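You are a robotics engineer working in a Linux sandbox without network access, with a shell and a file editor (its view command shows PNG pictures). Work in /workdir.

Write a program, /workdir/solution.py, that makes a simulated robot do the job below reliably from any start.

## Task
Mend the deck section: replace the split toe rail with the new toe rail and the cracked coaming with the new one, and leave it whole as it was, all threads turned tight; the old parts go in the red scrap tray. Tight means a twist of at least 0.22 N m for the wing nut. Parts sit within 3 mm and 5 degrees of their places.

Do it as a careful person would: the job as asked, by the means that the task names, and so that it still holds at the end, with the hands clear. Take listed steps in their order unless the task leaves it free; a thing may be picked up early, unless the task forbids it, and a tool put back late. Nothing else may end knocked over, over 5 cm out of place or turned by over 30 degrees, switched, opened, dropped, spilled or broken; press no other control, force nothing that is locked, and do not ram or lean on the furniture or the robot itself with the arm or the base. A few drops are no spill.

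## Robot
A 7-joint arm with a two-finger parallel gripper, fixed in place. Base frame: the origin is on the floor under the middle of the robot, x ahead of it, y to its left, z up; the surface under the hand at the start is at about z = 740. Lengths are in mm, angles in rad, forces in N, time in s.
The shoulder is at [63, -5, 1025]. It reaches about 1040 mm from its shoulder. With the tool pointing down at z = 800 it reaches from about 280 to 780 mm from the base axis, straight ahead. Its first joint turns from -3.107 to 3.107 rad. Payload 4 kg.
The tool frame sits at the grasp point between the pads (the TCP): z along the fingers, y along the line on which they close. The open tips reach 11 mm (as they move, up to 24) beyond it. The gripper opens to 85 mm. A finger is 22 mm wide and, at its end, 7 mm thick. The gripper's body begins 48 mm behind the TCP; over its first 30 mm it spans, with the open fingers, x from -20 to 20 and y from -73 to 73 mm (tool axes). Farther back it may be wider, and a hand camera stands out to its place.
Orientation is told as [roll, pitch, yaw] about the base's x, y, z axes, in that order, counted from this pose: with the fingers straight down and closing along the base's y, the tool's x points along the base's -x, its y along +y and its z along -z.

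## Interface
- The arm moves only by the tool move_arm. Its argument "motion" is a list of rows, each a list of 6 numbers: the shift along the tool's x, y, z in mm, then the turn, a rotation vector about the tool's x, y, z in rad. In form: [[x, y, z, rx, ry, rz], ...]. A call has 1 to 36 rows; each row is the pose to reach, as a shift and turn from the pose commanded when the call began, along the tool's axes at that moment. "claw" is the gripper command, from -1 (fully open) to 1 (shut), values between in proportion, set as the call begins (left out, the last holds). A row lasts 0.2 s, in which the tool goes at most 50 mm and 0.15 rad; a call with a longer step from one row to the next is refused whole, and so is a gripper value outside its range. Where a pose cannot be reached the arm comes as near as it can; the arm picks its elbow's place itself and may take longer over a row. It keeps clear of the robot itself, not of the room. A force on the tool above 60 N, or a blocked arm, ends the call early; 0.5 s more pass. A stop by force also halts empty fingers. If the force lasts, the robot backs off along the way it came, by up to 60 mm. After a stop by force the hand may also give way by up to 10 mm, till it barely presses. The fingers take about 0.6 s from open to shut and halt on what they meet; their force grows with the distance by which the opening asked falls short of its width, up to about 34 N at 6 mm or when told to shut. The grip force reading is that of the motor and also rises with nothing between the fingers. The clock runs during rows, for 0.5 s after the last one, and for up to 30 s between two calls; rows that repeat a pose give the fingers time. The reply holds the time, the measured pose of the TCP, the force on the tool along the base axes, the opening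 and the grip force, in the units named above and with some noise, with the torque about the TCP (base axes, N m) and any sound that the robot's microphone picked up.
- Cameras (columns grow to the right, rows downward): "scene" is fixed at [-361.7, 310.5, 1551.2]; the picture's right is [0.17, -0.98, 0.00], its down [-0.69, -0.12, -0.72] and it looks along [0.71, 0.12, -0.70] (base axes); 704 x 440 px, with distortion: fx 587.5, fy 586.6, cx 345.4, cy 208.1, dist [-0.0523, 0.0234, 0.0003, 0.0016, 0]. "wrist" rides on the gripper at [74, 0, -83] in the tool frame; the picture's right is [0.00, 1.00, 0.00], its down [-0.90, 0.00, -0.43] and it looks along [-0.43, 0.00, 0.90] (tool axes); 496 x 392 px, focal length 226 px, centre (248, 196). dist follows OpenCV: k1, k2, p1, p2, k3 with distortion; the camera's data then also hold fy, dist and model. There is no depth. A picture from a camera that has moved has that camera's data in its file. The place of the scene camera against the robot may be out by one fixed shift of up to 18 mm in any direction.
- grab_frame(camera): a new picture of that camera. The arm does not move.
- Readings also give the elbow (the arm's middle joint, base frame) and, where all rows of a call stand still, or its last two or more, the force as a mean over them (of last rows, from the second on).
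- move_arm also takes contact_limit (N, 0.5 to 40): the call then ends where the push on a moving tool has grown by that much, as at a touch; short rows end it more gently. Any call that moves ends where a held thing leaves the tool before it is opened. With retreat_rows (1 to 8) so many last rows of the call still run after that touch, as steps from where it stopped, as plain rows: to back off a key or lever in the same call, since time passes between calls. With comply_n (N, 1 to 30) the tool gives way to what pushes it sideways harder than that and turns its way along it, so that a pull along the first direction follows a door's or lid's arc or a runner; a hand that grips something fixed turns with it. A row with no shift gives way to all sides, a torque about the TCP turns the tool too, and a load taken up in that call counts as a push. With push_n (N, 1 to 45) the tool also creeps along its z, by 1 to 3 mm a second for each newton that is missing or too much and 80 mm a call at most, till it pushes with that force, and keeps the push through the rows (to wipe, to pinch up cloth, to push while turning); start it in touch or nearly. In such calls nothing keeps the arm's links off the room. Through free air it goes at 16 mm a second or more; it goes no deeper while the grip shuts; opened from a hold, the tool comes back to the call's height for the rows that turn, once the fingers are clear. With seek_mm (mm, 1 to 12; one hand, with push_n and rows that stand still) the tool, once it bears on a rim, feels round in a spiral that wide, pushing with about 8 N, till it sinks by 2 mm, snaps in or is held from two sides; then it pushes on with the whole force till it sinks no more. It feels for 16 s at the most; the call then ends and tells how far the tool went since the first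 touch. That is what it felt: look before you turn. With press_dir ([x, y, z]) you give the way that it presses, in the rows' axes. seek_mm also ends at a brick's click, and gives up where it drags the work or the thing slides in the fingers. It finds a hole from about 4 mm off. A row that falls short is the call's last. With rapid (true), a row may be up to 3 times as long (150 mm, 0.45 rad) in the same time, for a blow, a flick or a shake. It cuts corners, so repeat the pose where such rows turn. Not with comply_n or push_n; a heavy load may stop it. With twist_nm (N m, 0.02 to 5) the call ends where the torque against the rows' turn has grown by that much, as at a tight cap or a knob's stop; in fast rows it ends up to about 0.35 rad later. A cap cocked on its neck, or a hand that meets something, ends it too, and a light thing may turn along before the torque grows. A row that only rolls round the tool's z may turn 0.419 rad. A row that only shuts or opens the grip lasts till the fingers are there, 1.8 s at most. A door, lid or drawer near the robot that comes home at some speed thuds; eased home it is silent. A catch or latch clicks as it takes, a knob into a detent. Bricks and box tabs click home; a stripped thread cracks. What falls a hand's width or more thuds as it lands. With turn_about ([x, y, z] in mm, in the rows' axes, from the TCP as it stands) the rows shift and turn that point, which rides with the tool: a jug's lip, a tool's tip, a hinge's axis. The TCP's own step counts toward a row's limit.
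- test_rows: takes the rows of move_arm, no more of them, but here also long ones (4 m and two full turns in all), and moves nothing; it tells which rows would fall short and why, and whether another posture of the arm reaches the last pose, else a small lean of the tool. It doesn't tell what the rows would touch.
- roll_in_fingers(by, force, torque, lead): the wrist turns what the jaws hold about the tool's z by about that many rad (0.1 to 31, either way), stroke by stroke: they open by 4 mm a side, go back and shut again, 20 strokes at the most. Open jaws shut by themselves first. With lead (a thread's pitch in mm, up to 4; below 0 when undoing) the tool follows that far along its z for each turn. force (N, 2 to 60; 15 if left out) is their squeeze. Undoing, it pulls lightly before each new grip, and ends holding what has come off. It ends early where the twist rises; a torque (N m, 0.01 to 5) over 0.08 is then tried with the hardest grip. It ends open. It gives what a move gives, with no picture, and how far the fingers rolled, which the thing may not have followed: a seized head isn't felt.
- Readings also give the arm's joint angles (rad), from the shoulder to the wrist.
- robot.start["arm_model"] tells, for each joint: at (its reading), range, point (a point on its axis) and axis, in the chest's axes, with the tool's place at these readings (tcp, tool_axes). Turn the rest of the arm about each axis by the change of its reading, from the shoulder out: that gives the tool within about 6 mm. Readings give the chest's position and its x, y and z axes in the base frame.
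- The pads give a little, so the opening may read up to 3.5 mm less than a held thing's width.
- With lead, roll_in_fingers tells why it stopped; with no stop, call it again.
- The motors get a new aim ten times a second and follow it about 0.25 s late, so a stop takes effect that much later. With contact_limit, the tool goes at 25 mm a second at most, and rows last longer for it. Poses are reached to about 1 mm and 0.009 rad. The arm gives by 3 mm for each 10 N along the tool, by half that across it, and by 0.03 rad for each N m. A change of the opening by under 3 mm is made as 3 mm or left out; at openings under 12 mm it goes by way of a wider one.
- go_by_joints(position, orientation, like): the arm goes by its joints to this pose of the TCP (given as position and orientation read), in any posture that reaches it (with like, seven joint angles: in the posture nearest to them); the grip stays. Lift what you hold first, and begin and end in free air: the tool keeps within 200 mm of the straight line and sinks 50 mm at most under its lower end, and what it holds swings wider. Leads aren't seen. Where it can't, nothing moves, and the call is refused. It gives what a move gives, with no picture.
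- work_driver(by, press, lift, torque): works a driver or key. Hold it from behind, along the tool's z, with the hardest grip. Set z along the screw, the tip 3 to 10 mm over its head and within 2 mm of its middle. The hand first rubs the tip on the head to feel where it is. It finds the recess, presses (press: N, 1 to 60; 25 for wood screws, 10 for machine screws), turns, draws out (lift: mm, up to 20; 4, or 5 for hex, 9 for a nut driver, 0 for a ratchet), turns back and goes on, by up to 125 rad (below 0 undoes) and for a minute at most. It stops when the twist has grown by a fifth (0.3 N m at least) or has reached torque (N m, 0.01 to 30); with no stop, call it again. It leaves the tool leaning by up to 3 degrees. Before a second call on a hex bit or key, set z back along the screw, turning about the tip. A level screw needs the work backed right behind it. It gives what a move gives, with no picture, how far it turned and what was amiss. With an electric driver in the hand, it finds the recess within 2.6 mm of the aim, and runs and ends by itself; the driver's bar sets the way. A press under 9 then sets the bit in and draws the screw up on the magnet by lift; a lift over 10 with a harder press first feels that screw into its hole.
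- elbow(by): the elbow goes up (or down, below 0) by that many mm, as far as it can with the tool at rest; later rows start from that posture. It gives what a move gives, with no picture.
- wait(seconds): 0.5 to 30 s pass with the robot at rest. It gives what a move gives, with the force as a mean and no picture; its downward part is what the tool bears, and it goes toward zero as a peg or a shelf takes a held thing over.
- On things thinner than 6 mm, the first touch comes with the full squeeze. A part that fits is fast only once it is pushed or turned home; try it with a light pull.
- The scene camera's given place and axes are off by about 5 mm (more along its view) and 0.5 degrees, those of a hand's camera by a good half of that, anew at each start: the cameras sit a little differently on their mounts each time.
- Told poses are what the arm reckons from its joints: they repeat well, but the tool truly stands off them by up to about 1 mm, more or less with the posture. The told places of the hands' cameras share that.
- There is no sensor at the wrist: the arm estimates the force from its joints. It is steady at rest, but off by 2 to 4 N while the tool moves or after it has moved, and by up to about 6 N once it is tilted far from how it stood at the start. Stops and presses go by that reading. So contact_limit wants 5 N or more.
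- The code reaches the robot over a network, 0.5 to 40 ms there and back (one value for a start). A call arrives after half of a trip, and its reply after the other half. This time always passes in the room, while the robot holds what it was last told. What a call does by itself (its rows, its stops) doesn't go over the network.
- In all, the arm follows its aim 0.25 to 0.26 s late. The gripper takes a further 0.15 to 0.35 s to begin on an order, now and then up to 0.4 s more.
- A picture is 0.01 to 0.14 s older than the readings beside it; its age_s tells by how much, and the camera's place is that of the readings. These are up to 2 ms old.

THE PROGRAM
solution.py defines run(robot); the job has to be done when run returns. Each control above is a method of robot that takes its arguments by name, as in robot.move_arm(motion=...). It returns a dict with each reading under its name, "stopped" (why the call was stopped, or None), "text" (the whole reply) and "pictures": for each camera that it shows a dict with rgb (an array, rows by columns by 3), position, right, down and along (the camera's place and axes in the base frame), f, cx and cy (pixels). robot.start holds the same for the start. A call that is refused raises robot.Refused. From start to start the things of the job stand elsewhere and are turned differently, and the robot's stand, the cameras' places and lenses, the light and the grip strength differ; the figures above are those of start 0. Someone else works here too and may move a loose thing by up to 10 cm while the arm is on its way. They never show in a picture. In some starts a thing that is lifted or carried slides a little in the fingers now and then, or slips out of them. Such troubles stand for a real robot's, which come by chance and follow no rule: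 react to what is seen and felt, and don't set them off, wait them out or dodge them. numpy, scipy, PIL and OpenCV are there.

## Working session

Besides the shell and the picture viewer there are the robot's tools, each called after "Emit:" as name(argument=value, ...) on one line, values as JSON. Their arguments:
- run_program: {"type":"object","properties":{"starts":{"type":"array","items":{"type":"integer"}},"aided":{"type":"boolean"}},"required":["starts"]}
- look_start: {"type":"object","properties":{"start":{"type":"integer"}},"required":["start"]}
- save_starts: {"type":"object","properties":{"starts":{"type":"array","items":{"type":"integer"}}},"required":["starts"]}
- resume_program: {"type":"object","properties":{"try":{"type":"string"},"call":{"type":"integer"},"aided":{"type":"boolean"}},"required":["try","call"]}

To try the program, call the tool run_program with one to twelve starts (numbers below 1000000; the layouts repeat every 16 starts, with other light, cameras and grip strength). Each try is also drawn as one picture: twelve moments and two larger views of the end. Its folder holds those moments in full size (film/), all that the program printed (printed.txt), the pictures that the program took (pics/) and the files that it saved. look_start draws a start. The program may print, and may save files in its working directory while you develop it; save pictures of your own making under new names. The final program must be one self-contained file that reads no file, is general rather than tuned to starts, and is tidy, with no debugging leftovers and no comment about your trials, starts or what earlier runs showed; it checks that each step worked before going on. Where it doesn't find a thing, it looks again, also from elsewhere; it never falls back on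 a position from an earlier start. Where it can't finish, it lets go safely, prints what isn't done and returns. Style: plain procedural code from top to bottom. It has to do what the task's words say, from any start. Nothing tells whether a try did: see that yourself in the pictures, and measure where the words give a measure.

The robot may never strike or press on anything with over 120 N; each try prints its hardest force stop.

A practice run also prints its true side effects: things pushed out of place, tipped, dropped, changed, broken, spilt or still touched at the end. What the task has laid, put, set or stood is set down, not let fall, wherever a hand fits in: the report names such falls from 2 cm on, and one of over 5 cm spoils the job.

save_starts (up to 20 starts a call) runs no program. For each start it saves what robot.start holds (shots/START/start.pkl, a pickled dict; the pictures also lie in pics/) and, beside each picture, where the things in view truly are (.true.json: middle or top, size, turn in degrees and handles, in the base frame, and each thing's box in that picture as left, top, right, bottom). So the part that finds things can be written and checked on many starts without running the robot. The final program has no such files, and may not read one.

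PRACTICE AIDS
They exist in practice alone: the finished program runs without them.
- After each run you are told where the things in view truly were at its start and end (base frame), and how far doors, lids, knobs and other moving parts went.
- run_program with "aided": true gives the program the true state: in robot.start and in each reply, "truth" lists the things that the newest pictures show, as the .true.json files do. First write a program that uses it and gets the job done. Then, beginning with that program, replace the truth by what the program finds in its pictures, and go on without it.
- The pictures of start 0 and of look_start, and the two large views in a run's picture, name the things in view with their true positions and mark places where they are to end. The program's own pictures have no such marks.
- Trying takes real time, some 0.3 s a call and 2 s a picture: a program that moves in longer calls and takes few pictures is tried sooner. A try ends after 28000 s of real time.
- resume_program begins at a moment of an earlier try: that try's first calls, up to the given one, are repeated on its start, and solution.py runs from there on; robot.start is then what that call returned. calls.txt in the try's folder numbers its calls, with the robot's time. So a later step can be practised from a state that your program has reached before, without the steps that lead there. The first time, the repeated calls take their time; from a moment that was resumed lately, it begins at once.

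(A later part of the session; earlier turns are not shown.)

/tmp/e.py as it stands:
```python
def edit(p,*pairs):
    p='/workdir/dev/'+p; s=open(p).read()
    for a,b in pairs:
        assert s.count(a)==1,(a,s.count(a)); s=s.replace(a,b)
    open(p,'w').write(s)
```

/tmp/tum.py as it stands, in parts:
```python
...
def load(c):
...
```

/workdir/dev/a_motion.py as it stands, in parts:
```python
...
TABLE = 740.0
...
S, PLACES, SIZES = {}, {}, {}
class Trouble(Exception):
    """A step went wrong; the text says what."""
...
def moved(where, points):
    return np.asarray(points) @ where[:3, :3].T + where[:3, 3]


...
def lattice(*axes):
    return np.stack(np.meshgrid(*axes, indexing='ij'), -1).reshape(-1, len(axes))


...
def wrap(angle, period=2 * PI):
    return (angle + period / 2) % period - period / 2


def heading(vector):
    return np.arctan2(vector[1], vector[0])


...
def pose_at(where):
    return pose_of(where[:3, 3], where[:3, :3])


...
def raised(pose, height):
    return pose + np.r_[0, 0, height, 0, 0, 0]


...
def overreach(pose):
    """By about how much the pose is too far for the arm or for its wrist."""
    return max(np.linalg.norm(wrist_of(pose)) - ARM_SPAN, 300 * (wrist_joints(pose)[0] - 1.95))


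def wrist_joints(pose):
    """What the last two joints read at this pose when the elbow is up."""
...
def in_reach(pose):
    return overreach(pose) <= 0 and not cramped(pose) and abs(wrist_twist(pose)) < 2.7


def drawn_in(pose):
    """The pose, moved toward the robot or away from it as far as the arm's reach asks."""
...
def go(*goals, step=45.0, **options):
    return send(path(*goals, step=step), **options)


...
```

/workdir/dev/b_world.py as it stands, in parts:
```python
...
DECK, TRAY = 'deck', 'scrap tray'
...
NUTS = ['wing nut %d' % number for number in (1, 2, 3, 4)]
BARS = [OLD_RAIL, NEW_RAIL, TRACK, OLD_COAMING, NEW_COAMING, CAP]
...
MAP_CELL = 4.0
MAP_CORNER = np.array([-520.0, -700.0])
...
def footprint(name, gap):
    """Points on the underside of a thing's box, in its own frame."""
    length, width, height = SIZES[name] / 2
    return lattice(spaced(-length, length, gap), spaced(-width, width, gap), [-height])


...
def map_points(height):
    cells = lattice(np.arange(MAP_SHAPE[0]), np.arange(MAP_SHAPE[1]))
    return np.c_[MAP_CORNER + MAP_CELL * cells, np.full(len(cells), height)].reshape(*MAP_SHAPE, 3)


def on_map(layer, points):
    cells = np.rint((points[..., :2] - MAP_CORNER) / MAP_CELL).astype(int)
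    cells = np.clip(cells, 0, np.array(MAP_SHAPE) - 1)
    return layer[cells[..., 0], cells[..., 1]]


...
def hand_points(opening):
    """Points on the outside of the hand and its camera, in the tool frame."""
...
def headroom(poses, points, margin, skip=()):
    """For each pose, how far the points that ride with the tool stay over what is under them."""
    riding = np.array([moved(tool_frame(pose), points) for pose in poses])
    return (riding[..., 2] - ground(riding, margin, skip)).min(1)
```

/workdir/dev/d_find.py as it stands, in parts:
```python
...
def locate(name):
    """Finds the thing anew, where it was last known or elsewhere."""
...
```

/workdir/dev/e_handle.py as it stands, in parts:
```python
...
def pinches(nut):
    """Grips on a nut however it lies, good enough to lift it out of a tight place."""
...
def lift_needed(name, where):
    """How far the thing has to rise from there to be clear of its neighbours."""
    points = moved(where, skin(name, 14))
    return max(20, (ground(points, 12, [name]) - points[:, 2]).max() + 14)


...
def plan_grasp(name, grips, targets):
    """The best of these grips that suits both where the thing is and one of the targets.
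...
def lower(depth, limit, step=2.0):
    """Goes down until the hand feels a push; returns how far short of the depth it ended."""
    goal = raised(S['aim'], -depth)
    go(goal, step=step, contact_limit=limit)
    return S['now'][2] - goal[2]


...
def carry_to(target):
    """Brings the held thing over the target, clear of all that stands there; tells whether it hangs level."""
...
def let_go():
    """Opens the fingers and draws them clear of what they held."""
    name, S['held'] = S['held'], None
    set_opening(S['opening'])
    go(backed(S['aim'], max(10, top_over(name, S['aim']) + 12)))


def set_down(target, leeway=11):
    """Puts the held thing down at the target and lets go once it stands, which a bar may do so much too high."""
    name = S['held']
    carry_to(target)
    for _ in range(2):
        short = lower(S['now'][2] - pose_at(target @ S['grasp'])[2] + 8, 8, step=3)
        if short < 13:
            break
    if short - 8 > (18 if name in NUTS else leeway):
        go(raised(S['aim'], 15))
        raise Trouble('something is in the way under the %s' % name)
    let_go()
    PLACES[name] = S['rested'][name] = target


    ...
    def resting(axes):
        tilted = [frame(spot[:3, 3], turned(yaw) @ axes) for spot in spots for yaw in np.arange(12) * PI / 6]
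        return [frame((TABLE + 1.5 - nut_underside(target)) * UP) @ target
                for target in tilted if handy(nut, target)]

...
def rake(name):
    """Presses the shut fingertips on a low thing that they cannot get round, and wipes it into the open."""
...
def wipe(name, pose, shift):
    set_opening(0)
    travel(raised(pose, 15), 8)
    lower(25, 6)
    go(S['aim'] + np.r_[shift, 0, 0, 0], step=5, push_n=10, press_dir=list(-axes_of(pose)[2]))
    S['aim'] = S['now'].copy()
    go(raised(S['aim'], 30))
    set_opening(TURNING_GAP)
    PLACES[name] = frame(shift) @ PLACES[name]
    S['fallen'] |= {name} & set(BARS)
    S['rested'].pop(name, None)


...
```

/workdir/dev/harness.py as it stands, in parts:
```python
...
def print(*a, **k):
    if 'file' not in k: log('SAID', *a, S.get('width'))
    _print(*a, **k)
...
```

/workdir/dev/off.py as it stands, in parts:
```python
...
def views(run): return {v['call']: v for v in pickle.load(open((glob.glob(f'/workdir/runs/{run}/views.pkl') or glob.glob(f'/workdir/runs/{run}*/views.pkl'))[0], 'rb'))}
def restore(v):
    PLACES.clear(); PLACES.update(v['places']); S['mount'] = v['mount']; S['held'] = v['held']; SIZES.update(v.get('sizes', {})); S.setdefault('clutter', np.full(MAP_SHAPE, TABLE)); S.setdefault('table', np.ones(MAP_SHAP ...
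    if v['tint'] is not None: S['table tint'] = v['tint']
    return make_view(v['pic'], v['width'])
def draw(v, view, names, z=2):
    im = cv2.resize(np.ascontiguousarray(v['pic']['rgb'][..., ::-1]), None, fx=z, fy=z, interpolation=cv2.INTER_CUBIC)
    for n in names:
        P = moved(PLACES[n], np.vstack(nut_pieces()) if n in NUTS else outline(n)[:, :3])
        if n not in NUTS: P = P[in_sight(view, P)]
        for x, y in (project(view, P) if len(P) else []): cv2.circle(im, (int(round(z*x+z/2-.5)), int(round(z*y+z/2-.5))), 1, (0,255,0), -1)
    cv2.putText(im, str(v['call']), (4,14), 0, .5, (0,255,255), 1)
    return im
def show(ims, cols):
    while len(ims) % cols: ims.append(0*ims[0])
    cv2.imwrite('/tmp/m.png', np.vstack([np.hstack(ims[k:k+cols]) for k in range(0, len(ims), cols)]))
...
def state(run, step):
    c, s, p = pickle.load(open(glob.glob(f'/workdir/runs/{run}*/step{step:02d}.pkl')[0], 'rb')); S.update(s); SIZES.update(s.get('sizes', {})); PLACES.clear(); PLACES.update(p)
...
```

```bash
cd /workdir; cat dev/off.py; cat dev/harness.py; cat /tmp/g.sh; cat /tmp/o101.py; grep -n -i "trouble" runs/058_start117/log.txt | head -20; wc -l runs/058_start117/log.txt
```

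```text
import pickle, time, sys, glob
for f in sorted(glob.glob('/workdir/dev/[a-h]_*.py')): exec(open(f).read())
SIZES.update({name: np.array(shape, float) for name, shape in SHAPES.items()})
np.set_printoptions(precision=2, suppress=True, linewidth=200)
def views(run): return {v['call']: v for v in pickle.load(open((glob.glob(f'/workdir/runs/{run}/views.pkl') or glob.glob(f'/workdir/runs/{run}*/views.pkl'))[0], 'rb'))}
def restore(v):
    PLACES.clear(); PLACES.update(v['places']); S['mount'] = v['mount']; S['held'] = v['held']; SIZES.update(v.get('sizes', {})); S.setdefault('clutter', np.full(MAP_SHAPE, TABLE)); S.setdefault('table', np.ones(MAP_SHAPE, np.uint8))
    if v['tint'] is not None: S['table tint'] = v['tint']
    return make_view(v['pic'], v['width'])
def draw(v, view, names, z=2):
    im = cv2.resize(np.ascontiguousarray(v['pic']['rgb'][..., ::-1]), None, fx=z, fy=z, interpolation=cv2.INTER_CUBIC)
    for n in names:
        P = moved(PLACES[n], np.vstack(nut_pieces()) if n in NUTS else outline(n)[:, :3])
        if n not in NUTS: P = P[in_sight(view, P)]
        for x, y in (project(view, P) if len(P) else []): cv2.circle(im, (int(round(z*x+z/2-.5)), int(round(z*y+z/2-.5))), 1, (0,255,0), -1)
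    cv2.putText(im, str(v['call']), (4,14), 0, .5, (0,255,255), 1)
    return im
def show(ims, cols):
    while len(ims) % cols: ims.append(0*ims[0])
    cv2.imwrite('/tmp/m.png', np.vstack([np.hstack(ims[k:k+cols]) for k in range(0, len(ims), cols)]))
def true_frame(v, name):
    key = 'wing nut' if name in NUTS else 'red scrap tray' if name == TRAY else name
    t = min([t for t in v['truth'] if t['name'] == key and 'centre' in t], key=lambda t: np.linalg.norm(PLACES[name][:3,3] - t['centre']))
    return frame(t['centre'], turned(np.radians(t['yaw'])))
def state(run, step):
    c, s, p = pickle.load(open(glob.glob(f'/workdir/runs/{run}*/step{step:02d}.pkl')[0], 'rb')); S.update(s); SIZES.update(s.get('sizes', {})); PLACES.clear(); PLACES.update(p)
def own(F): return np.linalg.inv(PLACES[DECK]) @ F

import pickle, time, traceback, functools, os
np.set_printoptions(precision=1, suppress=True, linewidth=220)
DEV = dict(calls=0, truth={}, depth=0, t=0, views=[])
def log(*a):
    if 'f' not in DEV: DEV['f'] = open('log.txt', 'w')
    print(f"{DEV['calls']:4d} {DEV['t']:6.0f} " + ' ' * DEV['depth'], *a, file=DEV['f'], flush=True)
class Spy:
    def __init__(self, robot): self.r = robot; self.start = robot.start; self.Refused = robot.Refused
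    def __getattr__(self, k):
        def call(**kw):
            DEV['calls'] += 1
            r = getattr(self.r, k)(**kw); DEV['t'] = r.get('t', DEV['t']); DEV['reply'] = r
            if 'truth' in r: DEV['truth'] = r['truth']
            DEV.setdefault('arm', []).append((DEV['calls'], k, r.get('t'), r.get('position'), r.get('orientation'), r.get('joint angles'), r.get('elbow'), r.get('force'), r.get('gripper_width')))
            if k == 'grab_frame': DEV['pic'] = r['pictures']['wrist']
            if k == 'test_rows': return r
            extra = [l for l in r['text'].split('\n') if any(w in l for w in ('sound', 'short', 'thud', 'crack', 'click'))]
            if r['stopped'] and 'as much' not in r['stopped'] or extra: log('!', k, (r['stopped'] or '')[:70], r['position'], 'w', r['gripper_width'], [e[:110] for e in extra])
            return r
        return call
def truth_error(name):
    if name not in PLACES: return 'gone'
    key = 'wing nut' if name in NUTS else 'red scrap tray' if name == TRAY else name
    ts = [t for t in DEV['truth'] if t['name'] == key and 'centre' in t]
    F = PLACES[name]
    own = np.linalg.inv(PLACES[DECK]) @ F if DECK in PLACES else F
    s = f"at {own[:3,3]} yaw {np.degrees(heading(own[:,0])):.0f} up {F[2,2]:.2f}"
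    if not ts: return s
    t = min(ts, key=lambda t: np.linalg.norm(F[:3,3] - t['centre']))
    return s + f" err {F[:3,:3].T @ (F[:3,3] - t['centre'])} {np.degrees(wrap(heading(F[:,0]) - np.radians(t['yaw']), PI)):.1f} tilt {t['tilt']}"
def traced(fn, show=None, enter=False):
    f = globals()[fn]
    @functools.wraps(f)
    def g(*a, **k):
        names = [x for x in a if isinstance(x, str)] + [x[0] for x in a if isinstance(x, list) and x and isinstance(x[0], str)] or [S.get('held')]
        if enter: log('>', fn, names[0])
        DEV['depth'] += enter; t0 = time.process_time()
        try: r = f(*a, **k)
        finally: DEV['depth'] -= enter
        if show: log(fn, names[0], show(r, names[0]), f'[{time.process_time() - t0:.1f}s]' if time.process_time() - t0 > 3 else '')
        return r
    globals()[fn] = g
_make_view = make_view
def make_view(picture, opening):
    DEV['views'].append(dict(call=DEV['calls'], pic=picture, width=opening, truth=DEV['truth'], places=dict(PLACES), sizes=dict(SIZES), mount=S['mount'], tint=S.get('table tint'), held=S.get('held')))
    return _make_view(picture, opening)
_fit = fit
for fn in ('fit', 'fit_nut'): traced(fn, lambda r, n: f"q {r:.2f} {truth_error(n)}")
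_cih = check_in_hand
def check_in_hand():
    global fit
    Q = []; keep, fit = fit, lambda *a, **k: Q.append(_fit(*a, **k)) or Q[-1]
    try: r = _cih()
    finally: fit = keep
    log('in hand', S['held'], r, f"n {len(Q)} q {max(Q):.2f} {truth_error(S['held'])}"); return r
_fit_tumbled = fit_tumbled
def fit_tumbled(views, name, near):
    global fit
    t0 = time.process_time(); keep, fit = fit, _fit
    try: r = _fit_tumbled(views, name, near)
    finally: fit = keep
    log('NOTE tumbled', name, len(views), f"Q {r:.2f} side {on_side(name)} {truth_error(name)} {time.process_time() - t0:.0f}s"); return r
traced('plan_grasp', lambda r, n: r and f"shift {r[0][:3,3]} lean {pose_at(PLACES[n] @ r[0])[4]:.2f} open {r[2]} twist {wrist_twist(pose_at(PLACES[n] @ r[0])):.1f} {wrist_twist(pose_at(r[3] @ r[0])):.1f} endlean {pose_at(r[3] @ r[0])[4]:.2f}")
traced('lower', lambda r, n: f"short {r:.1f} w {S['width']} {'touch' if S['stopped'] else ''} " + (truth_error(n) if n else ''))
traced('align_deck', lambda r, n: f"{S['felt'][n]} {PLACES[DECK][:2,3]} {np.degrees(heading(PLACES[DECK][:,0])):.2f}")
traced('tighten', lambda r, n: truth_error(n))
traced('free_spots', lambda r, n: f"{len(r)} {r and (np.linalg.inv(PLACES[DECK]) @ r[0])[:2,3]}")
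traced('find_deck', lambda r, n: f"{S['mount'][:3]} {np.degrees(S['mount'][3:])} {truth_error(CAP)}")
_send = send
def send(poses, *a, **k):
    r = _send(poses, *a, **k)
    if S['stopped'] == 'out of reach': log('NOTE fell short', poses[-1], S['now'], np.array(S['joints']), DEV['reply']['force'])
    return r
_sink = sink_onto
def sink_onto(*a):
    c = DEV['calls']; r = _sink(*a)
    if DEV['calls'] - c > 2: log('NOTE probes', (DEV['calls'] - c + 1) // 3, r, S['held'])
    return r
for fn in TRACE: traced(fn, enter=True)
_do_step = attempt
def attempt(step, *names, **k):
    if k: return _do_step(step, *names, **k)
    name = names[0]
    DEV['step'] = DEV.get('step', -1) + 1
    if DEV['step'] < DEV.get('skip', 0): return True
    if DEV['step'] >= STOP_AT: raise SystemExit
    pickle.dump((DEV['calls'], {**{k: v for k, v in S.items() if k not in ('robot',)}, 'sizes': dict(SIZES)}, dict(PLACES)), open(f"step{DEV['step']:02d}.pkl", 'wb'))
    log('=== STEP', DEV['step'], step.__name__, name)
    return _do_step(step, name)
_print = print
def print(*a, **k):
    if 'file' not in k: log('SAID', *a, S.get('width'))
    _print(*a, **k)
_run, _begin = run, begin
def run(robot):
    global survey, begin
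    if RESUME:
        DEV['calls'], s, p = pickle.load(open(f'/workdir/runs/{RESUME[0]}/step{RESUME[1]:02d}.pkl', 'rb')); DEV['skip'] = RESUME[1]
        def begin(r): _begin(r); aim, now = S['aim'], S['now']; S.update(s); PLACES.update(p); SIZES.update(s.get('sizes', {}))
        def survey(): pass
    try: _run(Spy(robot))
    except SystemExit: pass
    except Exception: log(traceback.format_exc()); print('CRASH', traceback.format_exc()[-100:])
    finally:
        pickle.dump(DEV.get('arm'), open('arm.pkl', 'wb'))
        if KEEP: pickle.dump(DEV['views'], open('views.pkl', 'wb'))
for d in /workdir/runs/$1*; do echo "## $d"; grep -h "tumbled\|SAID\|stand_up\|> drag\|> wipe\|fell short\|> search\|CRASH\|Error\|shift_nut" $d/log.txt | sed 's/  */ /g; s/NOTE tumbled//; s/SAID Trouble: //; s/ up 1.00//; s/^ *\([0-9]*\) [0-9]* /\1 /' | cut -c1-130 | tail -n +${3:-1} | head -${2:-20}; done
exec(open('/workdir/dev/off.py').read())
state('055_start101',14)
nut=NUTS[2]
D=PLACES[DECK]
PLACES[nut]=D@frame([-3,-114.9,-10.5],turned(np.radians(-5)))
P=pinches(nut); lift=lift_needed(nut,PLACES[nut]); print('lift',lift)
from collections import Counter
C=Counter()
for cost,g,w in P:
    here=pose_at(PLACES[nut]@g)
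    yaw=round(np.degrees(wrap(here[5]-heading(D[:,0]))))
    hr=headroom([here],np.vstack([hand_points(w+9.4),hand_points(w)]),2.5,[nut])[0]
    if hr>0.5: C[(yaw,round(here[4],2),bool(in_reach(here)),bool(in_reach(raised(here,lift))),tuple(np.round(wrist_joints(here),1).tolist()))]+=1
for k in sorted(C): print(k,C[k])
113: 553   1036  SAID Trouble: the wing nut 4 slipped out of the fingers. 0.0
181: 747   1364  SAID Trouble: the fingers cannot get at the wing nut 4. 49.9
190: 752   1372  SAID Trouble: the fingers cannot get at the wing nut 4. 60.0
199: 757   1380  SAID Trouble: the fingers cannot get at the wing nut 4. 70.0
208: 762   1387  SAID Trouble: the fingers cannot get at the wing nut 4. 80.0
217: 767   1395  SAID Trouble: the fingers cannot get at the wing nut 4. 84.8
226: 772   1402  SAID Trouble: the fingers cannot get at the wing nut 4. 84.8
230 runs/058_start117/log.txt
```

```bash
cd /workdir; sed -n 100,192p runs/058_start117/log.txt | cut -c1-200; ls runs/058_start117 runs/058_start117/film; sh /tmp/g.sh 058_start109 40
```

```text
 481    891  free_spots wing nut 3 30 [  40. -146.] 
 481    891  > set_down wing nut 3
 485    903   lower wing nut 3 short 7.9 w 14.8 touch at [  39.8 -146.   -10.5] yaw 0 up 1.00 err [ 0.5  0.2 -0.5] 23.1 tilt 0 
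 490    909  fit_nut wing nut 3 q 0.73 at [  40.7 -146.6  -10.5] yaw -23 up 1.00 err [ 1.  -0.7 -0.5] -0.1 tilt 0 
 490    909  === STEP 9 take_off_nut wing nut 4
 490    909  free_spots coaming cap 1 [ -0. 148.] 
 490    909  free_spots wing nut 4 4 [-240.  130.] 
 490    909  > unscrew wing nut 4
 493    917   lower None short -0.5 w 49.9   
 505    940   align_deck wing nut 4 [408.6 478.5] [441.7 370.2] -45.09 
 551   1030  free_spots wing nut 4 30 [-240.  130.] 
 551   1030  > set_down wing nut 4
 553   1036   ! move_arm stopped in row 8: the held thing left the tool; the commanded pose is  [380.5, 574.2, 902.8] w 0.0 ['heard: thud']
 553   1036  SAID Trouble: the wing nut 4 slipped out of the fingers. 0.0
 553   1036  > back_off None
 564   1054  > search wing nut 4
 567   1058   fit_nut wing nut 4 q 0.79 at [-153.9  203.   -14. ] yaw 9 up -0.14 err [-0.4 -1.   0.1] -0.9 tilt 117 
 567   1058  === STEP 10 take_off_strip coaming cap
 570   1062  fit coaming cap q 1.00 at [ -0.2  53.  111. ] yaw 0 up 1.00 err [ 0.3 -0.1  0. ] -0.0 tilt 0 
 570   1062  free_spots coaming cap 4 [ -0. 148.] 
 570   1062  plan_grasp coaming cap shift [10.   0.  19.2] lean 0.00 open 54.0 twist -1.5 -1.5 endlean 0.00 
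 570   1062  > pick_up coaming cap
 574   1069   fit coaming cap q 1.00 at [ -0.3  52.6 111. ] yaw 0 up 1.00 err [ 0.2 -0.5  0. ] 0.0 tilt 0 
 580   1075   in hand coaming cap True n 1 q 1.00 at [ -0.2  52.8 151. ] yaw -0 up 1.00 err [ 1.   0.4 -0. ] -0.3 tilt 0
 580   1075  > set_down coaming cap
 583   1079   in hand coaming cap True n 1 q 1.00 at [ -0.4 147.8  15.6] yaw -0 up 1.00 err [ 0.9  0.7 -0.4] -0.2 tilt 0
 585   1083   lower coaming cap short 8.3 w 30.0 touch at [ -0.1 148.4 -15. ] yaw -0 up 1.00 err [ 1.3 -0.1  0. ] -0.3 tilt 0 
 590   1090  fit coaming cap q 1.00 at [ -0.8 148.2 -15. ] yaw -0 up 1.00 err [ 0.5 -0.4  0. ] -0.1 tilt 0 
 590   1090  === STEP 11 scrap cracked coaming
 593   1094  fit scrap tray q 1.00 at [315.8  35.7  -3.5] yaw 179 up 1.00 err [-1.6  0.2  0.5] -0.8 tilt 0 
 596   1098  fit cracked coaming q 0.96 at [-0.5 53.1 63. ] yaw 0 up 1.00 err [-0.1  0.   0. ] -0.1 tilt 0 
 596   1098  plan_grasp cracked coaming shift [ 0.  0. 39.] lean 0.45 open 48.0 twist 2.0 1.1 endlean 0.45 
 596   1098  > pick_up cracked coaming
 600   1106   fit cracked coaming q 0.96 at [ 0.1 52.4 63. ] yaw 0 up 1.00 err [ 0.5 -0.7  0. ] -0.1 tilt 0 
 606   1114   in hand cracked coaming True n 1 q 1.00 at [  0.1  52.9 187. ] yaw 0 up 1.00 err [1.3 0.5 0. ] 0.1 tilt 0
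 609   1120  in hand cracked coaming True n 1 q 1.00 at [351.8  35.7  80.5] yaw -91 up 1.00 err [0.3 0.8 0.5] 0.1 tilt 0
 610   1120  fit scrap tray q 1.00 at [314.7  35.9  -3.5] yaw -180 up 1.00 err [-0.5 -0.   0.5] 0.0 tilt 0 
 610   1120  > set_down cracked coaming
 613   1122   in hand cracked coaming True n 1 q 1.00 at [350.5  35.7  80.4] yaw -90 up 1.00 err [0.3 0.9 0.4] 0.1 tilt 0
 615   1128   lower cracked coaming short 8.0 w 24.0 touch at [350.7  36.6  25.2] yaw -90 up 1.00 err [0.1 0.4 0.2] 0.2 tilt 0 
 620   1132  fit cracked coaming q 1.00 at [350.4  36.2  25. ] yaw -90 up 1.00 err [0.5 0.1 0. ] 0.2 tilt 0 
 620   1132  === STEP 12 fit_bar new coaming
 623   1137  fit new coaming q 1.00 at [-405.9   56.7   21. ] yaw 123 up 1.00 err [-0.3 -0.4  0. ] -0.0 tilt 0 
 623   1137  plan_grasp new coaming shift [-0.  0. 39.] lean 0.45 open 48.0 twist -0.0 2.0 endlean 0.45 
 623   1137  > pick_up new coaming
 627   1142   fit new coaming q 1.00 at [-406.3   56.9   21. ] yaw 123 up 1.00 err [ 0.1 -0.2  0. ] -0.0 tilt 0 
 633   1148   in hand new coaming True n 2 q 1.00 at [-407.8   57.9   21.5] yaw 123 up 1.00 err [-0.  -0.8  0.5] -0.0 tilt 0
 633   1148  > onto_studs new coaming
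 636   1154   in hand new coaming True n 1 q 1.00 at [ -1.5  53.8 198.5] yaw -180 up 1.00 err [ 1.1 -0.7  0.4] 0.0 tilt 0
 639   1159   lower new coaming short -0.1 w 24.0  at [ -0.2  53.6 161.9] yaw -180 up 1.00 err [ 0.4  0.2 -0.1] 0.0 tilt 0 
 640   1164   lower new coaming short 7.9 w 24.0  at [-0.8 53.6 63.1] yaw -180 up 1.00 err [1.1 0.2 0.1] 0.0 tilt 0 
 646   1173  fit new coaming q 0.87 at [ 0.3 53.2 63. ] yaw 180 up 1.00 err [-0.   0.6  0. ] -0.1 tilt 0 
 646   1173  === STEP 13 fit_bar coaming cap
 649   1176  fit coaming cap q 1.00 at [ -0.4 148.2 -15. ] yaw -0 up 1.00 err [ 0.9 -0.4  0. ] -0.1 tilt 0 
 649   1176  plan_grasp coaming cap shift [10.   0.  19.2] lean 0.00 open 46.0 twist -1.5 -1.5 endlean 0.00 
 649   1176  > pick_up coaming cap
 653   1182   fit coaming cap q 1.00 at [ -0.3 147.9 -15. ] yaw -0 up 1.00 err [ 1.  -0.7  0. ] -0.1 tilt 0 
 659   1188   in hand coaming cap True n 1 q 1.00 at [ -0.  147.5   4.4] yaw -0 up 1.00 err [1.3 0.3 0.4] -0.3 tilt 0
 659   1188  > onto_studs coaming cap
 663   1194   in hand coaming cap True n 1 q 1.00 at [  0.5  53.  162.5] yaw -0 up 1.00 err [ 0.9 -0.1 -0.5] -0.3 tilt 0
 666   1198   lower coaming cap short 0.3 w 30.0  at [ -0.3  52.6 126.3] yaw -0 up 1.00 err [0.8 0.2 0.3] -0.2 tilt 0 
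 667   1200   lower coaming cap short 8.0 w 30.0  at [ -0.2  53.3 110.7] yaw -0 up 1.00 err [ 1.7  0.2 -0.3] -0.3 tilt 0 
 672   1205  fit coaming cap q 0.69 at [ -0.9  52.8 111. ] yaw 0 up 1.00 err [ 0.9 -0.3  0. ] -0.1 tilt 0 
 672   1205  === STEP 14 fit_nut_on wing nut 3
 675   1211  fit_nut wing nut 3 q 0.82 at [  40.3 -145.   -10.5] yaw -23 up 1.00 err [-0.1  0.6 -0.5] -0.0 tilt 0 
 675   1211  plan_grasp wing nut 3 shift [ 0.  0. 16.] lean 0.00 open 41.0 twist 1.3 1.8 endlean 0.00 
 675   1211  > pick_up wing nut 3
 680   1218   fit_nut wing nut 3 q 0.82 at [  41.7 -145.8  -10.5] yaw -24 up 1.00 err [ 1.5  0.3 -0.5] -0.9 tilt 0 
 684   1223  > start_thread wing nut 3
 688   1231   lower wing nut 3 short 4.4 w 15.6 touch at [ 99.7  53.3 134.9] yaw -0 up 1.00 err [ 0.4  0.7 -0.1] -1.3 tilt 0 
 739   1354  ! move_arm stopped in row 11: the torque grew by the amount asked; the commanded  [549.9, 336.3, 905.4] w 14.4 []
 740   1355  ! move_arm stopped in row 3: the torque grew by the amount asked; the commanded p [549.9, 336.4, 905.6] w 14.4 []
 743   1358  tighten wing nut 3 at [100.   53.  127.5] yaw -55 up 1.00 err [0.1 0.9 0.5] -14.4 tilt 0 
 743   1358  === STEP 15 fit_nut_on wing nut 4
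 747   1364  fit_nut wing nut 4 q 0.80 at [-153.3  203.4  -14. ] yaw 11 up -0.14 err [ 0.2 -1.1  0.4] 0.8 tilt 117 
 747   1364  plan_grasp wing nut 4 None 
 747   1364  plan_grasp wing nut 4 None 
 747   1364  > shift_nut wing nut 4
 747   1364   free_spots wing nut 4 30 [-260.  136.] 
 747   1364   plan_grasp wing nut 4 None 
 747   1364   plan_grasp wing nut 4 None 
 747   1364  SAID Trouble: the fingers cannot get at the wing nut 4. 49.9
 747   1364  > back_off None
 752   1372  fit_nut wing nut 4 q 0.79 at [-153.3  203.2  -14. ] yaw 11 up -0.14 err [ 0.2 -1.   0.2] 0.9 tilt 117 
 752   1372  plan_grasp wing nut 4 None 
 752   1372  plan_grasp wing nut 4 None 
 752   1372  > shift_nut wing nut 4
 752   1372   free_spots wing nut 4 30 [-260.  136.] 
 752   1372   plan_grasp wing nut 4 None 
 752   1372   plan_grasp wing nut 4 None 
 752   1372  SAID Trouble: the fingers cannot get at the wing nut 4. 60.0
 752   1372  > back_off None
 757   1380  fit_nut wing nut 4 q 0.79 at [-153.4  203.4  -14. ] yaw 11 up -0.14 err [ 0.1 -1.1  0.5] 0.7 tilt 117 
runs/058_start117:
arm.pkl
calls.txt
film
film.png
log.txt
pics
printed.txt
solution.py
step00.pkl
step01.pkl
step02.pkl
step03.pkl
step04.pkl
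step05.pkl
step06.pkl
step07.pkl
step08.pkl
step09.pkl
step10.pkl
step11.pkl
step12.pkl
step13.pkl
step14.pkl
step15.pkl
views.pkl

runs/058_start117/film:
00_0s.png
01_50s.png
02_87s.png
03_142s.png
04_228s.png
05_316s.png
06_497s.png
07_646s.png
08_804s.png
09_996s.png
10_1166s.png
11_1410s.png
## /workdir/runs/058_start109
258 the sheet track is not where it seemed to be. 40.5
369 the wing nut 2 slipped out of the fingers. 0.0
374 > shift_nut wing nut 2
720 the wing nut 3 slipped out of the fingers. 0.0
731 > search wing nut 3
735 > shift_nut wing nut 3
735 > wipe wing nut 3
744 > shift_nut wing nut 3
744 > wipe wing nut 3
753 > shift_nut wing nut 3
753 > wipe wing nut 3
762 > shift_nut wing nut 3
762 > wipe wing nut 3
774 > shift_nut wing nut 3
774 > wipe wing nut 3
786 > shift_nut wing nut 3
786 > wipe wing nut 3
793 the wing nut 3 does not come to lie where it can be gripped. 49.6
798 > shift_nut wing nut 3
798 > wipe wing nut 3
807 > shift_nut wing nut 3
811 the wing nut 3 is not where it seemed to be. 56.8
816 > shift_nut wing nut 3
832 > shift_nut wing nut 3
930 the wing nut 4 slipped out of the fingers. 0.0
942 > search wing nut 4
1028 SAID The deck section is mended. 50.3
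```

```bash
cd /workdir; cat > /tmp/o117.py <<'E'
exec(open('/workdir/dev/off.py').read())
state('058_start117',15)
V=views('058_start117')
print(sorted(V)[-10:])
ims=[]
for c in (747,752):
    v=V[c]; view=restore(v); ims.append(draw(v,view,[NUTS[3]],z=1))
state('058_start117',15)
m=np.clip((S['clutter']-TABLE),0,255).astype(np.uint8)
im=cv2.cvtColor(m,cv2.COLOR_GRAY2BGR); im[S['bare']>0]+=np.uint8([80,0,0])
for n in PLACES:
    for p in moved(PLACES[n],footprint(n,4)):
        c=np.rint((p[:2]-MAP_CORNER)/4).astype(int); im[c[0],c[1]]=(0,255,0) if n in NUTS else (0,100,200)
im=im[::-1,::-1]
ims.append(cv2.resize(im[40:240,20:273],(496,392),interpolation=0))
ims.append(cv2.resize(cv2.imread('runs/058_start117/film/11_1410s.png'),(496,392)))
show(ims,2)
print(PLACES[NUTS[3]])
E
python /tmp/o117.py; sed -n '/^def shift_nut/,/^def tipping/p' dev/e_handle.py
```

```text
[663, 672, 675, 680, 747, 752, 757, 762, 767, 772]
[[  0.81  -0.08   0.58 476.85]
 [ -0.59  -0.11   0.8  622.45]
 [  0.    -0.99  -0.14 747.  ]
 [  0.     0.     0.     1.  ]]
def shift_nut(nut):
    """Moves a nut that has fallen awkwardly to the open table, and if it can, tips it toward its foot there."""
    where = PLACES[nut]
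    spots = free_spots(nut, where[:3, 3], 30, apart=4)

    def resting(axes):
        tilted = [frame(spot[:3, 3], turned(yaw) @ axes) for spot in spots for yaw in np.arange(12) * PI / 6]
        return [frame((TABLE + 1.5 - nut_underside(target)) * UP) @ target
                for target in tilted if handy(nut, target)]

    plan, roll = None, np.arctan2(where[2, 1], where[2, 2])
    if not upright(where) and abs(where[2, 0]) < 0.25:
        by_wing_tips = [(3 * lean, pinch(nut, moved(where, [0, 0, 7 - 18 * lean]),
                                         (0, -lean, heading(where[:, 0]) + turn), 41), 41)
                        for turn in (-PI / 2, PI / 2) for lean in (0, 0.15, 0.3)]
        rolls = [np.copysign(0.55, roll)] if abs(roll) < 2.6 else [2.4, -2.4]
        plan = plan_grasp(nut, by_wing_tips, [target for end in rolls for target in resting(spin([end, 0, 0]))])
    plan = plan or plan_grasp(nut, pinches(nut), resting(where[:3, :3])[:40])
    if plan is None:
        return rake(nut)
    target = pick_up(nut, plan)
    carry_to(target)
    go(pose_at(target @ S['grasp']), step=3, contact_limit=8)
    let_go()
    del S['rested'][nut]


def tipping_spots(name):
```

View /tmp/m.png

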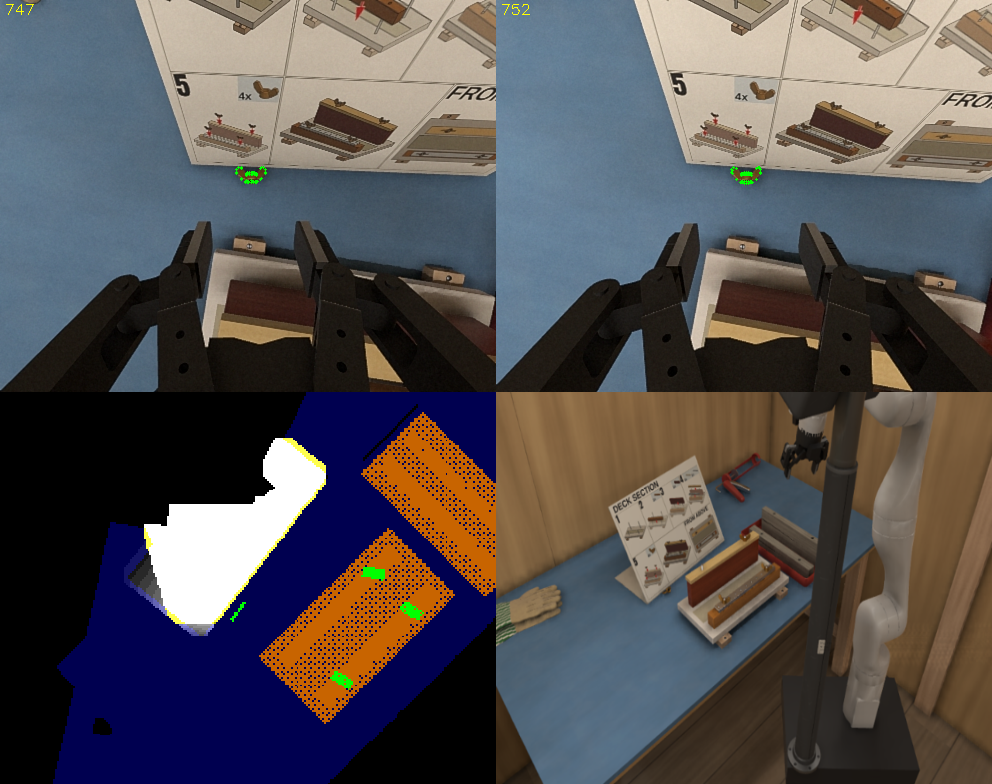

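```bash
cd /workdir; cat > /tmp/o117b.py <<'E'
exec(open('/workdir/dev/off.py').read())
state('058_start117',15)
nut=NUTS[3]
D=PLACES[DECK]
P=pinches(nut); lift=lift_needed(nut,PLACES[nut]); print('lift',lift)
from collections import Counter
C=Counter()
for cost,g,w in P:
    here=pose_at(PLACES[nut]@g)
    yaw=round(np.degrees(wrap(here[5]-heading(D[:,0]))))
    hr=headroom([here],np.vstack([hand_points(w+9.4),hand_points(w)]),2.5,[nut])[0]
    if hr>0.5 or in_reach(here) and hr>-30: C[(yaw,round(here[4],2),hr>0.5,bool(in_reach(here)),bool(in_reach(raised(here,lift))),round(overreach(here)),tuple(np.round(wrist_joints(here),1).tolist()))]+=1
for k in sorted(C): print(k,C[k])
for y in range(190,260,6): print(y, on_map(S['clutter'],moved(D,lattice([-190,-170,-153,-130],[y],[0])))-TABLE)
E
python /tmp/o117b.py | head -60; sed -n '/STEP 14/,/STEP 15/p' runs/058_start109/log.txt | cut -c1-170 | head -70
```

```text
lift 288.4569226169999
(99, np.float64(-0.3), np.True_, False, False, -80, (0.8, 3.1)) 1
190 [0. 0. 0. 0.]
196 [0. 0. 0. 0.]
202 [0. 0. 0. 0.]
208 [280.   0.   0.   0.]
214 [280. 280.   0.   0.]
220 [280. 280. 280. 280.]
226 [280. 280. 280. 280.]
232 [280. 280. 280. 280.]
238 [280. 280. 280. 280.]
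244 [280. 280. 280. 280.]
250 [280. 280. 280. 280.]
256 [280. 280. 280. 280.]
 708   1225  === STEP 14 fit_nut_on wing nut 3
 711   1228  fit_nut wing nut 3 q 0.73 at [-199.7  142.8  -10.5] yaw -23 up 1.00 err [ 0.5  1.6 -0.5] 0.4 tilt 0 
 711   1228  plan_grasp wing nut 3 shift [ 0.  0. 16.] lean 0.00 open 41.0 twist 0.9 1.8 endlean 0.00 
 711   1228  > pick_up wing nut 3
 715   1234   fit_nut wing nut 3 q 0.84 at [-199.1  141.2  -10.5] yaw -23 up 1.00 err [ 1.7  0.4 -0.5] 0.2 tilt 0 
 719   1239  > start_thread wing nut 3
 720   1242   ! move_arm stopped in row 13: the held thing left the tool; the commanded pose is [475.3, 474.1, 919.3] w 0.0 ['heard: thud']
 720   1242  SAID Trouble: the wing nut 3 slipped out of the fingers. 0.0
 720   1242  > back_off None
 731   1260  > search wing nut 3
 735   1265   fit_nut wing nut 3 q 0.70 at [-80.4 107.9 -10.5] yaw -14 up 1.00 err [ 1.4  0.6 -0.5] -0.3 tilt 0 
 735   1265  plan_grasp wing nut 3 None 
 735   1265  plan_grasp wing nut 3 None 
 735   1265  > shift_nut wing nut 3
 735   1265   free_spots wing nut 3 30 [-100.  160.] 
 735   1265   plan_grasp wing nut 3 None 
 735   1265   > wipe wing nut 3
 738   1276    lower None short 21.5 w 0.0 touch  
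 744   1282  fit_nut wing nut 3 q 0.52 at [-82.4 111.6 -14. ] yaw -58 up 0.07 err [-4.2  0.7  3.5] -43.8 tilt 0 
 744   1282  fit_nut wing nut 3 q 0.63 at [-82.1 107.1 -10.5] yaw -18 up 1.00 err [ 0.1 -0.7 -0.5] -3.8 tilt 0 
 744   1282  plan_grasp wing nut 3 None 
 744   1282  plan_grasp wing nut 3 None 
 744   1282  > shift_nut wing nut 3
 744   1282   free_spots wing nut 3 30 [-100.  160.] 
 744   1282   plan_grasp wing nut 3 None 
 744   1282   > wipe wing nut 3
 747   1292    lower None short 21.7 w 0.0 touch  
 753   1298  fit_nut wing nut 3 q 0.66 at [-82.2 107.6 -10.5] yaw -17 up 0.97 err [-0.2 -0.3 -0.4] -3.0 tilt 0 
 753   1298  plan_grasp wing nut 3 None 
 753   1298  plan_grasp wing nut 3 None 
 753   1298  > shift_nut wing nut 3
 753   1298   free_spots wing nut 3 30 [-100.  160.] 
 753   1298   plan_grasp wing nut 3 None 
 753   1298   > wipe wing nut 3
 756   1308    lower None short 20.0 w 0.0 touch  
 762   1315  fit_nut wing nut 3 q 0.66 at [-77.7 105.9 -14. ] yaw 14 up -0.16 err [-3.1 -0.8  5.2] 28.0 tilt 0 
 762   1315  plan_grasp wing nut 3 None 
 762   1315  plan_grasp wing nut 3 None 
 762   1315  > shift_nut wing nut 3
 762   1315   free_spots wing nut 3 30 [-60. 160.] 
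 762   1315   plan_grasp wing nut 3 None 
 762   1315   > wipe wing nut 3
 765   1324    lower None short 16.0 w 0.0 touch  
 771   1330  fit_nut wing nut 3 q 0.55 at [-81.9 110.5 -14. ] yaw -43 up 0.09 err [-4.2  1.2  2.3] -28.9 tilt 0 
 774   1336  fit_nut wing nut 3 q 0.73 at [-80.1 107.7 -10.5] yaw -14 up 1.00 err [ 1.8  0.5 -0.5] -0.3 tilt 0 
 774   1336  plan_grasp wing nut 3 None 
 774   1336  plan_grasp wing nut 3 None 
 774   1336  > shift_nut wing nut 3
 774   1336   free_spots wing nut 3 30 [-100.  160.] 
 774   1336   plan_grasp wing nut 3 None 
 774   1336   > wipe wing nut 3
 777   1348    lower None short 21.6 w 0.0 touch  
 783   1354  fit_nut wing nut 3 q 0.54 at [-81.5 111.  -14. ] yaw -59 up 0.07 err [-4.2  1.5  2.8] -45.5 tilt 0 
 786   1360  fit_nut wing nut 3 q 0.70 at [-80.3 106.5 -10.5] yaw -16 up -1.00 err [1.9 0.7 0.5] -2.0 tilt 0 
 786   1360  plan_grasp wing nut 3 None 
 786   1360  plan_grasp wing nut 3 None 
 786   1360  > shift_nut wing nut 3
 786   1360   free_spots wing nut 3 30 [-100.  160.] 
 786   1360   plan_grasp wing nut 3 None 
 786   1360   plan_grasp wing nut 3 None 
 786   1360   > wipe wing nut 3
 790   1374    lower None short 21.5 w 0.0 touch  
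 793   1377  SAID Trouble: the wing nut 3 does not come to lie where it can be gripped. 49.6
 793   1377  > back_off None
 798   1381  fit_nut wing nut 3 q 0.71 at [-78.1 105.5 -10.5] yaw 5 up -0.29 err [ 0.9 -0.1  4.5] 19.0 tilt 0 
 798   1381  plan_grasp wing nut 3 None 
 798   1381  plan_grasp wing nut 3 None 
 798   1381  > shift_nut wing nut 3
 798   1381   free_spots wing nut 3 30 [-60. 160.] 
 798   1381   plan_grasp wing nut 3 None 
```

```bash
cd /workdir; cat > /tmp/o109.py <<'E'
exec(open('/workdir/dev/off.py').read())
state('058_start109',14)
A=pickle.load(open('runs/058_start109/arm.pkl','rb'))
D=np.linalg.inv(PLACES[DECK])
for c,k,t,p,o,j,e,f,w in A:
    if 735<=c<=741 or 744<=c<=749 or 797<=c<=803: print(c,k,t,moved(D,p),np.array(o)-[0,0,heading(PLACES[DECK][:,0])],f,w,np.array(j))
V=views('058_start109')
print([t for t in V[735]['truth'] if 'centre' in t and t['name'] not in SIZES and 'nut' not in t['name']])
ims=[]
for c in (735,744,753,762):
    v=V[c]; view=restore(v); ims.append(draw(v,view,[],z=1))
show(ims,2)
E
python /tmp/o109.py; sed -n '735,741p' runs/058_start109/calls.txt | cut -c1-300
```

```text
735 1264.7 s grab_frame
736 1270.2 s move_arm
737 1274.7 s move_arm
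738 1276.2 s move_arm
739 1277.5 s move_arm
740 1278.2 s move_arm
741 1279.5 s move_armTraceback (most recent call last):
  File "/tmp/o109.py", line 6, in <module>
    if 735<=c<=741 or 744<=c<=749 or 797<=c<=803: print(c,k,t,moved(D,p),np.array(o)-[0,0,heading(PLACES[DECK][:,0])],f,w,np.array(j))
                                                              ~~~~~^^^^^
  File "<string>", line 47, in moved
ValueError: matmul: Input operand 0 does not have enough dimensions (has 0, gufunc core with signature (n?,k),(k,m?)->(n?,m?) requires 1)
```

View /tmp/m.png

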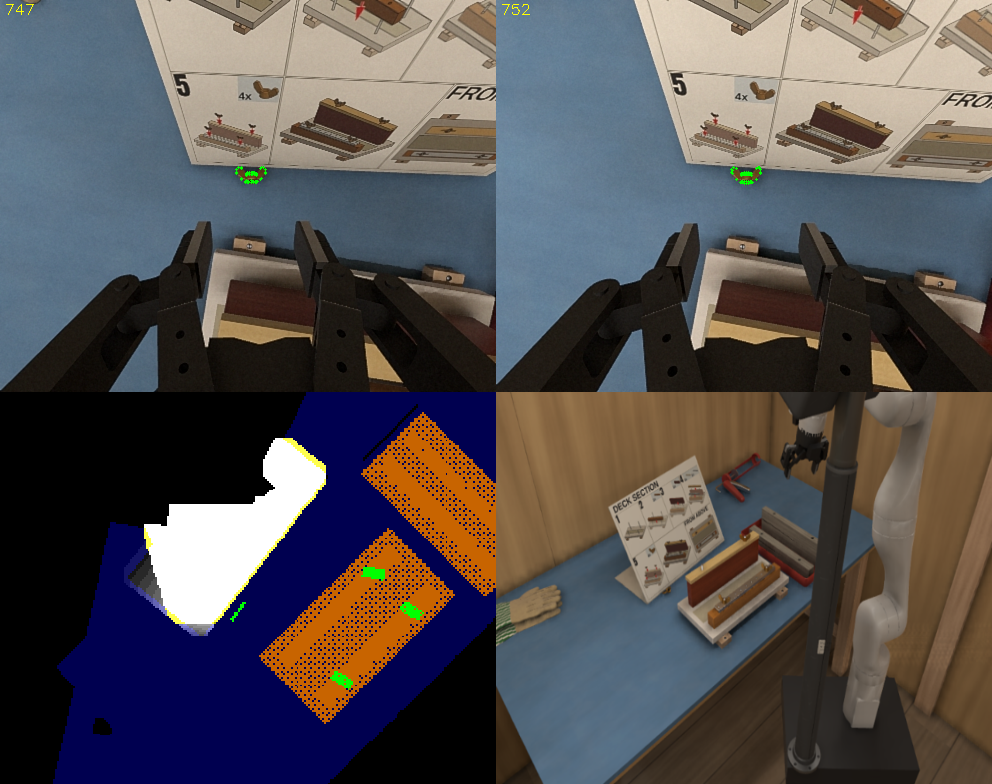

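```bash
cd /workdir; sed -i 's/if 735<=c<=741 or 744<=c<=749 or 797<=c<=803/if p is not None and (735<=c<=741 or 744<=c<=749 or 797<=c<=803)/' /tmp/o109.py; python /tmp/o109.py
```

```text
736 move_arm 1270.2 [-55.08 131.86 127.5 ] [0.   0.15 0.79] [-0.2, -0.4, 0.6] 0.0 [ 0.74  1.15 -0.35  0.46  0.21  1.65  2.25]
737 move_arm 1274.7 [-78.6  114.93  36.7 ] [-0.    0.   -1.57] [-0.4, -0.5, 0.1] 0.0 [ 0.95  1.04  0.16  0.96 -0.15  1.15 -0.03]
738 move_arm 1276.2 [-78.32 114.93  32.7 ] [-0.   -0.   -1.57] [0.2, -0.8, 1.5] 0.0 [ 0.95  1.05  0.16  0.96 -0.15  1.15 -0.03]
739 move_arm 1277.5 [-63.77 128.67  23.8 ] [-0.   -0.   -1.57] [-1.3, -0.5, 0.1] 0.0 [ 0.92  1.09  0.16  0.89 -0.15  1.18 -0.01]
740 move_arm 1278.2 [-63.91 128.53  54.6 ] [-0.    0.   -1.57] [-1.2, -0.9, -0.5] 0.0 [ 0.92  1.06  0.16  0.86 -0.15  1.23 -0.01]
741 move_arm 1279.5 [-64.06 128.81  54.7 ] [-0.    0.   -1.57] [-1.4, -1.5, -0.1] 49.6 [ 0.92  1.06  0.16  0.86 -0.15  1.23 -0.01]
745 move_arm 1288.5 [-80.09  71.08 180.2 ] [-0.    0.4  -1.82] [-0.5, 0.0, -0.4] 0.0 [ 1.19  0.56  0.33  1.54 -0.03  0.69 -0.39]
746 move_arm 1290.6 [-80.23 114.01  36.7 ] [ 0.    0.   -1.57] [0.1, -0.6, 0.8] 0.0 [ 0.96  1.04  0.15  0.96 -0.14  1.15 -0.04]
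747 move_arm 1292.1 [-80.01 114.36  32.9 ] [ 0.    0.   -1.57] [-0.2, -1.1, 1.8] 0.0 [ 0.96  1.04  0.15  0.97 -0.14  1.14 -0.04]
748 move_arm 1293.5 [-66.39 128.17  25.5 ] [ 0.    0.   -1.57] [-0.1, -1.0, 0.0] 0.0 [ 0.93  1.09  0.15  0.9  -0.14  1.17 -0.02]
749 move_arm 1294.2 [-65.54 128.45  55.4 ] [ 0.    0.   -1.57] [-0.3, 0.5, -0.4] 0.0 [ 0.93  1.05  0.15  0.87 -0.14  1.22 -0.02]
797 move_arm 1381.3 [-80.16  69.88 177.1 ] [-0.01  0.4  -1.85] [1.2, 1.0, -0.1] 59.7 [ 1.18  0.57  0.3   1.54  0.02  0.68 -0.46]
799 move_arm 1387.0 [-80.16  69.88 176.9 ] [-0.01  0.4  -1.85] [1.2, 0.9, 0.1] 0.0 [ 1.18  0.57  0.3   1.54  0.02  0.68 -0.46]
800 move_arm 1389.4 [-73.65 116.35  44.8 ] [-0.   -0.2  -1.57] [-0.9, -0.8, 0.8] 0.0 [ 0.89  1.26  0.09  0.46 -0.1   1.63 -0.07]
801 move_arm 1392.5 [-74.22 116.35  20.2 ] [-0.   -0.2  -1.57] [-1.1, -0.4, 0.9] 0.0 [ 0.89  1.28  0.09  0.49 -0.1   1.57 -0.07]
802 move_arm 1394.4 [-47.51 130.25   3.6 ] [-0.01 -0.2  -1.57] [-4.1, 0.1, 4.8] 0.0 [ 0.85  1.36  0.09  0.35 -0.1   1.63 -0.03]
803 move_arm 1395.3 [-45.82 130.68  30.7 ] [-0.   -0.2  -1.57] [-0.5, -0.3, 0.6] 0.0 [ 0.85  1.34  0.09  0.31 -0.1   1.69 -0.04]
[{'name': 'leaflet', 'centre': [742.0, 599.0, 873.0], 'size': [420.0, 193.0, 265.0], 'yaw': -54.0, 'tilt': 0, 'foot_top_z': [740.0, 1005.0]}, {'name': 'red scrap tray', 'centre': [689.0, 173.0, 757.0], 'size': [175.0, 355.0, 35.0], 'yaw': -45.0, 'tilt': 0, 'foot_top_z': [740.0, 775.0]}]
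```

```bash
cd /workdir; cp -r dev dev_bak6; cat /tmp/e.py; cat > /tmp/p1.py <<'E'
exec(open('/tmp/e.py').read())
edit('e_handle.py',
('''def set_down(target, leeway=11):
    """Puts the held thing down at the target and lets go once it stands, which a bar may do so much too high."""
    name = S['held']
    carry_to(target)
    for _ in range(2):
        short = lower(S['now'][2] - pose_at(target @ S['grasp'])[2] + 8, 8, step=3)
        if short < 13:
            break
    if short - 8 > (18 if name in NUTS else leeway):
        go(raised(S['aim'], 15))
        raise Trouble('something is in the way under the %s' % name)
    let_go()
    PLACES[name] = S['rested'][name] = target
''', '''def loose_near(name):
    """The things on the table from which it is not far to this one."""
    points = {other: moved(PLACES[other], footprint(other, 20)) for other in PLACES if other != DECK}
    return [other for other in points if other != name and points[other][:, 2].min() < TABLE + 15
            and np.linalg.norm((points[other][:, None] - points[name])[..., :2], axis=-1).min() < 100]


def set_down(target, leeway=11):
    """Puts the held thing down at the target and lets go once it stands, which a bar may do so much too high."""
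    name = S['held']
    carry_to(target)
    for _ in range(2):
        high = lower(S['now'][2] - pose_at(target @ S['grasp'])[2] + 8, 8, step=3) - 8
        if high < 5:
            break
    if high > (18 if name in NUTS else leeway):
        go(drawn_in(raised(S['aim'], 50)))
        for other in loose_near(name):
            locate(other)
        raise Trouble('something is in the way under the %s' % name)
    let_go()
    PLACES[name] = S['rested'][name] = target
    if high > 11 and name in BARS:
        S['fallen'].add(name)
'''),
('''    plan = plan or plan_grasp(nut, pinches(nut), resting(where[:3, :3])[:40])
    if plan is None:
        return rake(nut)
''', '''    plan = plan or plan_grasp(nut, pinches(nut), resting(where[:3, :3])[:40])
    if plan is None:
        if not slope_clutter(where[:3, 3]):
            rake(nut)
        return
'''),
('''def shift_nut(nut):
''', '''def slope_clutter(place):
    """Takes unknown things round this place to lean back from their foot, as a stand does; tells if that is new."""
    inside = MAP_CELL * cv2.distanceTransform(np.uint8(S['clutter'] > TABLE), cv2.DIST_L2, 5)
    near = np.linalg.norm((map_points(TABLE) - place)[..., :2], axis=-1) < 200
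    steep = near & (S['clutter'] > TABLE + 2.2 * inside + 1)
    S['clutter'][steep] = TABLE + 2.2 * inside[steep]
    return steep.any()


def shift_nut(nut):
'''),
('''    lower(25, 6)
    go(S['aim']''', '''    if lower(25, 8) > 16:
        lower(S['now'][2] - pose[2] + 10, 12)
    go(S['aim']'''))
E
python /tmp/p1.py; cat > /tmp/o117c.py <<'E'
exec(open('/workdir/dev/off.py').read())
state('058_start117',15)
nut=NUTS[3]
D=PLACES[DECK]
print(slope_clutter(PLACES[nut][:3,3]), slope_clutter(PLACES[nut][:3,3]))
P=pinches(nut); lift=lift_needed(nut,PLACES[nut]); print('lift',lift)
from collections import Counter
C=Counter()
for cost,g,w in P:
    here=pose_at(PLACES[nut]@g)
    yaw=round(np.degrees(wrap(here[5]-heading(D[:,0]))))
    hr=headroom([here],np.vstack([hand_points(w+9.4),hand_points(w)]),2.5,[nut])[0]
    if in_reach(here) and hr>-10: C[(yaw,float(round(here[4],2)),bool(hr>0.5),bool(in_reach(raised(here,lift))),round(overreach(here)),tuple(np.round(wrist_joints(here),1).tolist()))]+=1
for k in sorted(C): print(k,C[k])
E
python /tmp/o117c.py
```

```text
def edit(p,*pairs):
    p='/workdir/dev/'+p; s=open(p).read()
    for a,b in pairs:
        assert s.count(a)==1,(a,s.count(a)); s=s.replace(a,b)
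    open(p,'w').write(s)
True False
lift 20
(-111, 0.45, False, True, -103, (0.7, -1.0)) 1
(-96, 0.45, False, True, -120, (0.5, -0.6)) 1
(-96, 0.45, False, True, -116, (0.5, -0.6)) 1
(-96, 0.45, True, True, -123, (0.5, -0.6)) 1
(-81, 0.45, False, True, -120, (0.5, -0.1)) 1
(-81, 0.45, False, True, -116, (0.5, -0.1)) 1
(-81, 0.45, True, True, -132, (0.4, -0.1)) 1
(-81, 0.45, True, True, -128, (0.4, -0.1)) 1
(-81, 0.45, True, True, -124, (0.4, -0.1)) 1
(-66, 0.45, True, True, -127, (0.5, 0.5)) 1
(-66, 0.45, True, True, -123, (0.5, 0.5)) 1
(-51, 0.45, False, True, -110, (0.6, 0.9)) 1
(-51, 0.6, False, True, -146, (0.4, 1.4)) 1
(69, -0.3, False, True, -66, (0.9, 2.4)) 1
```

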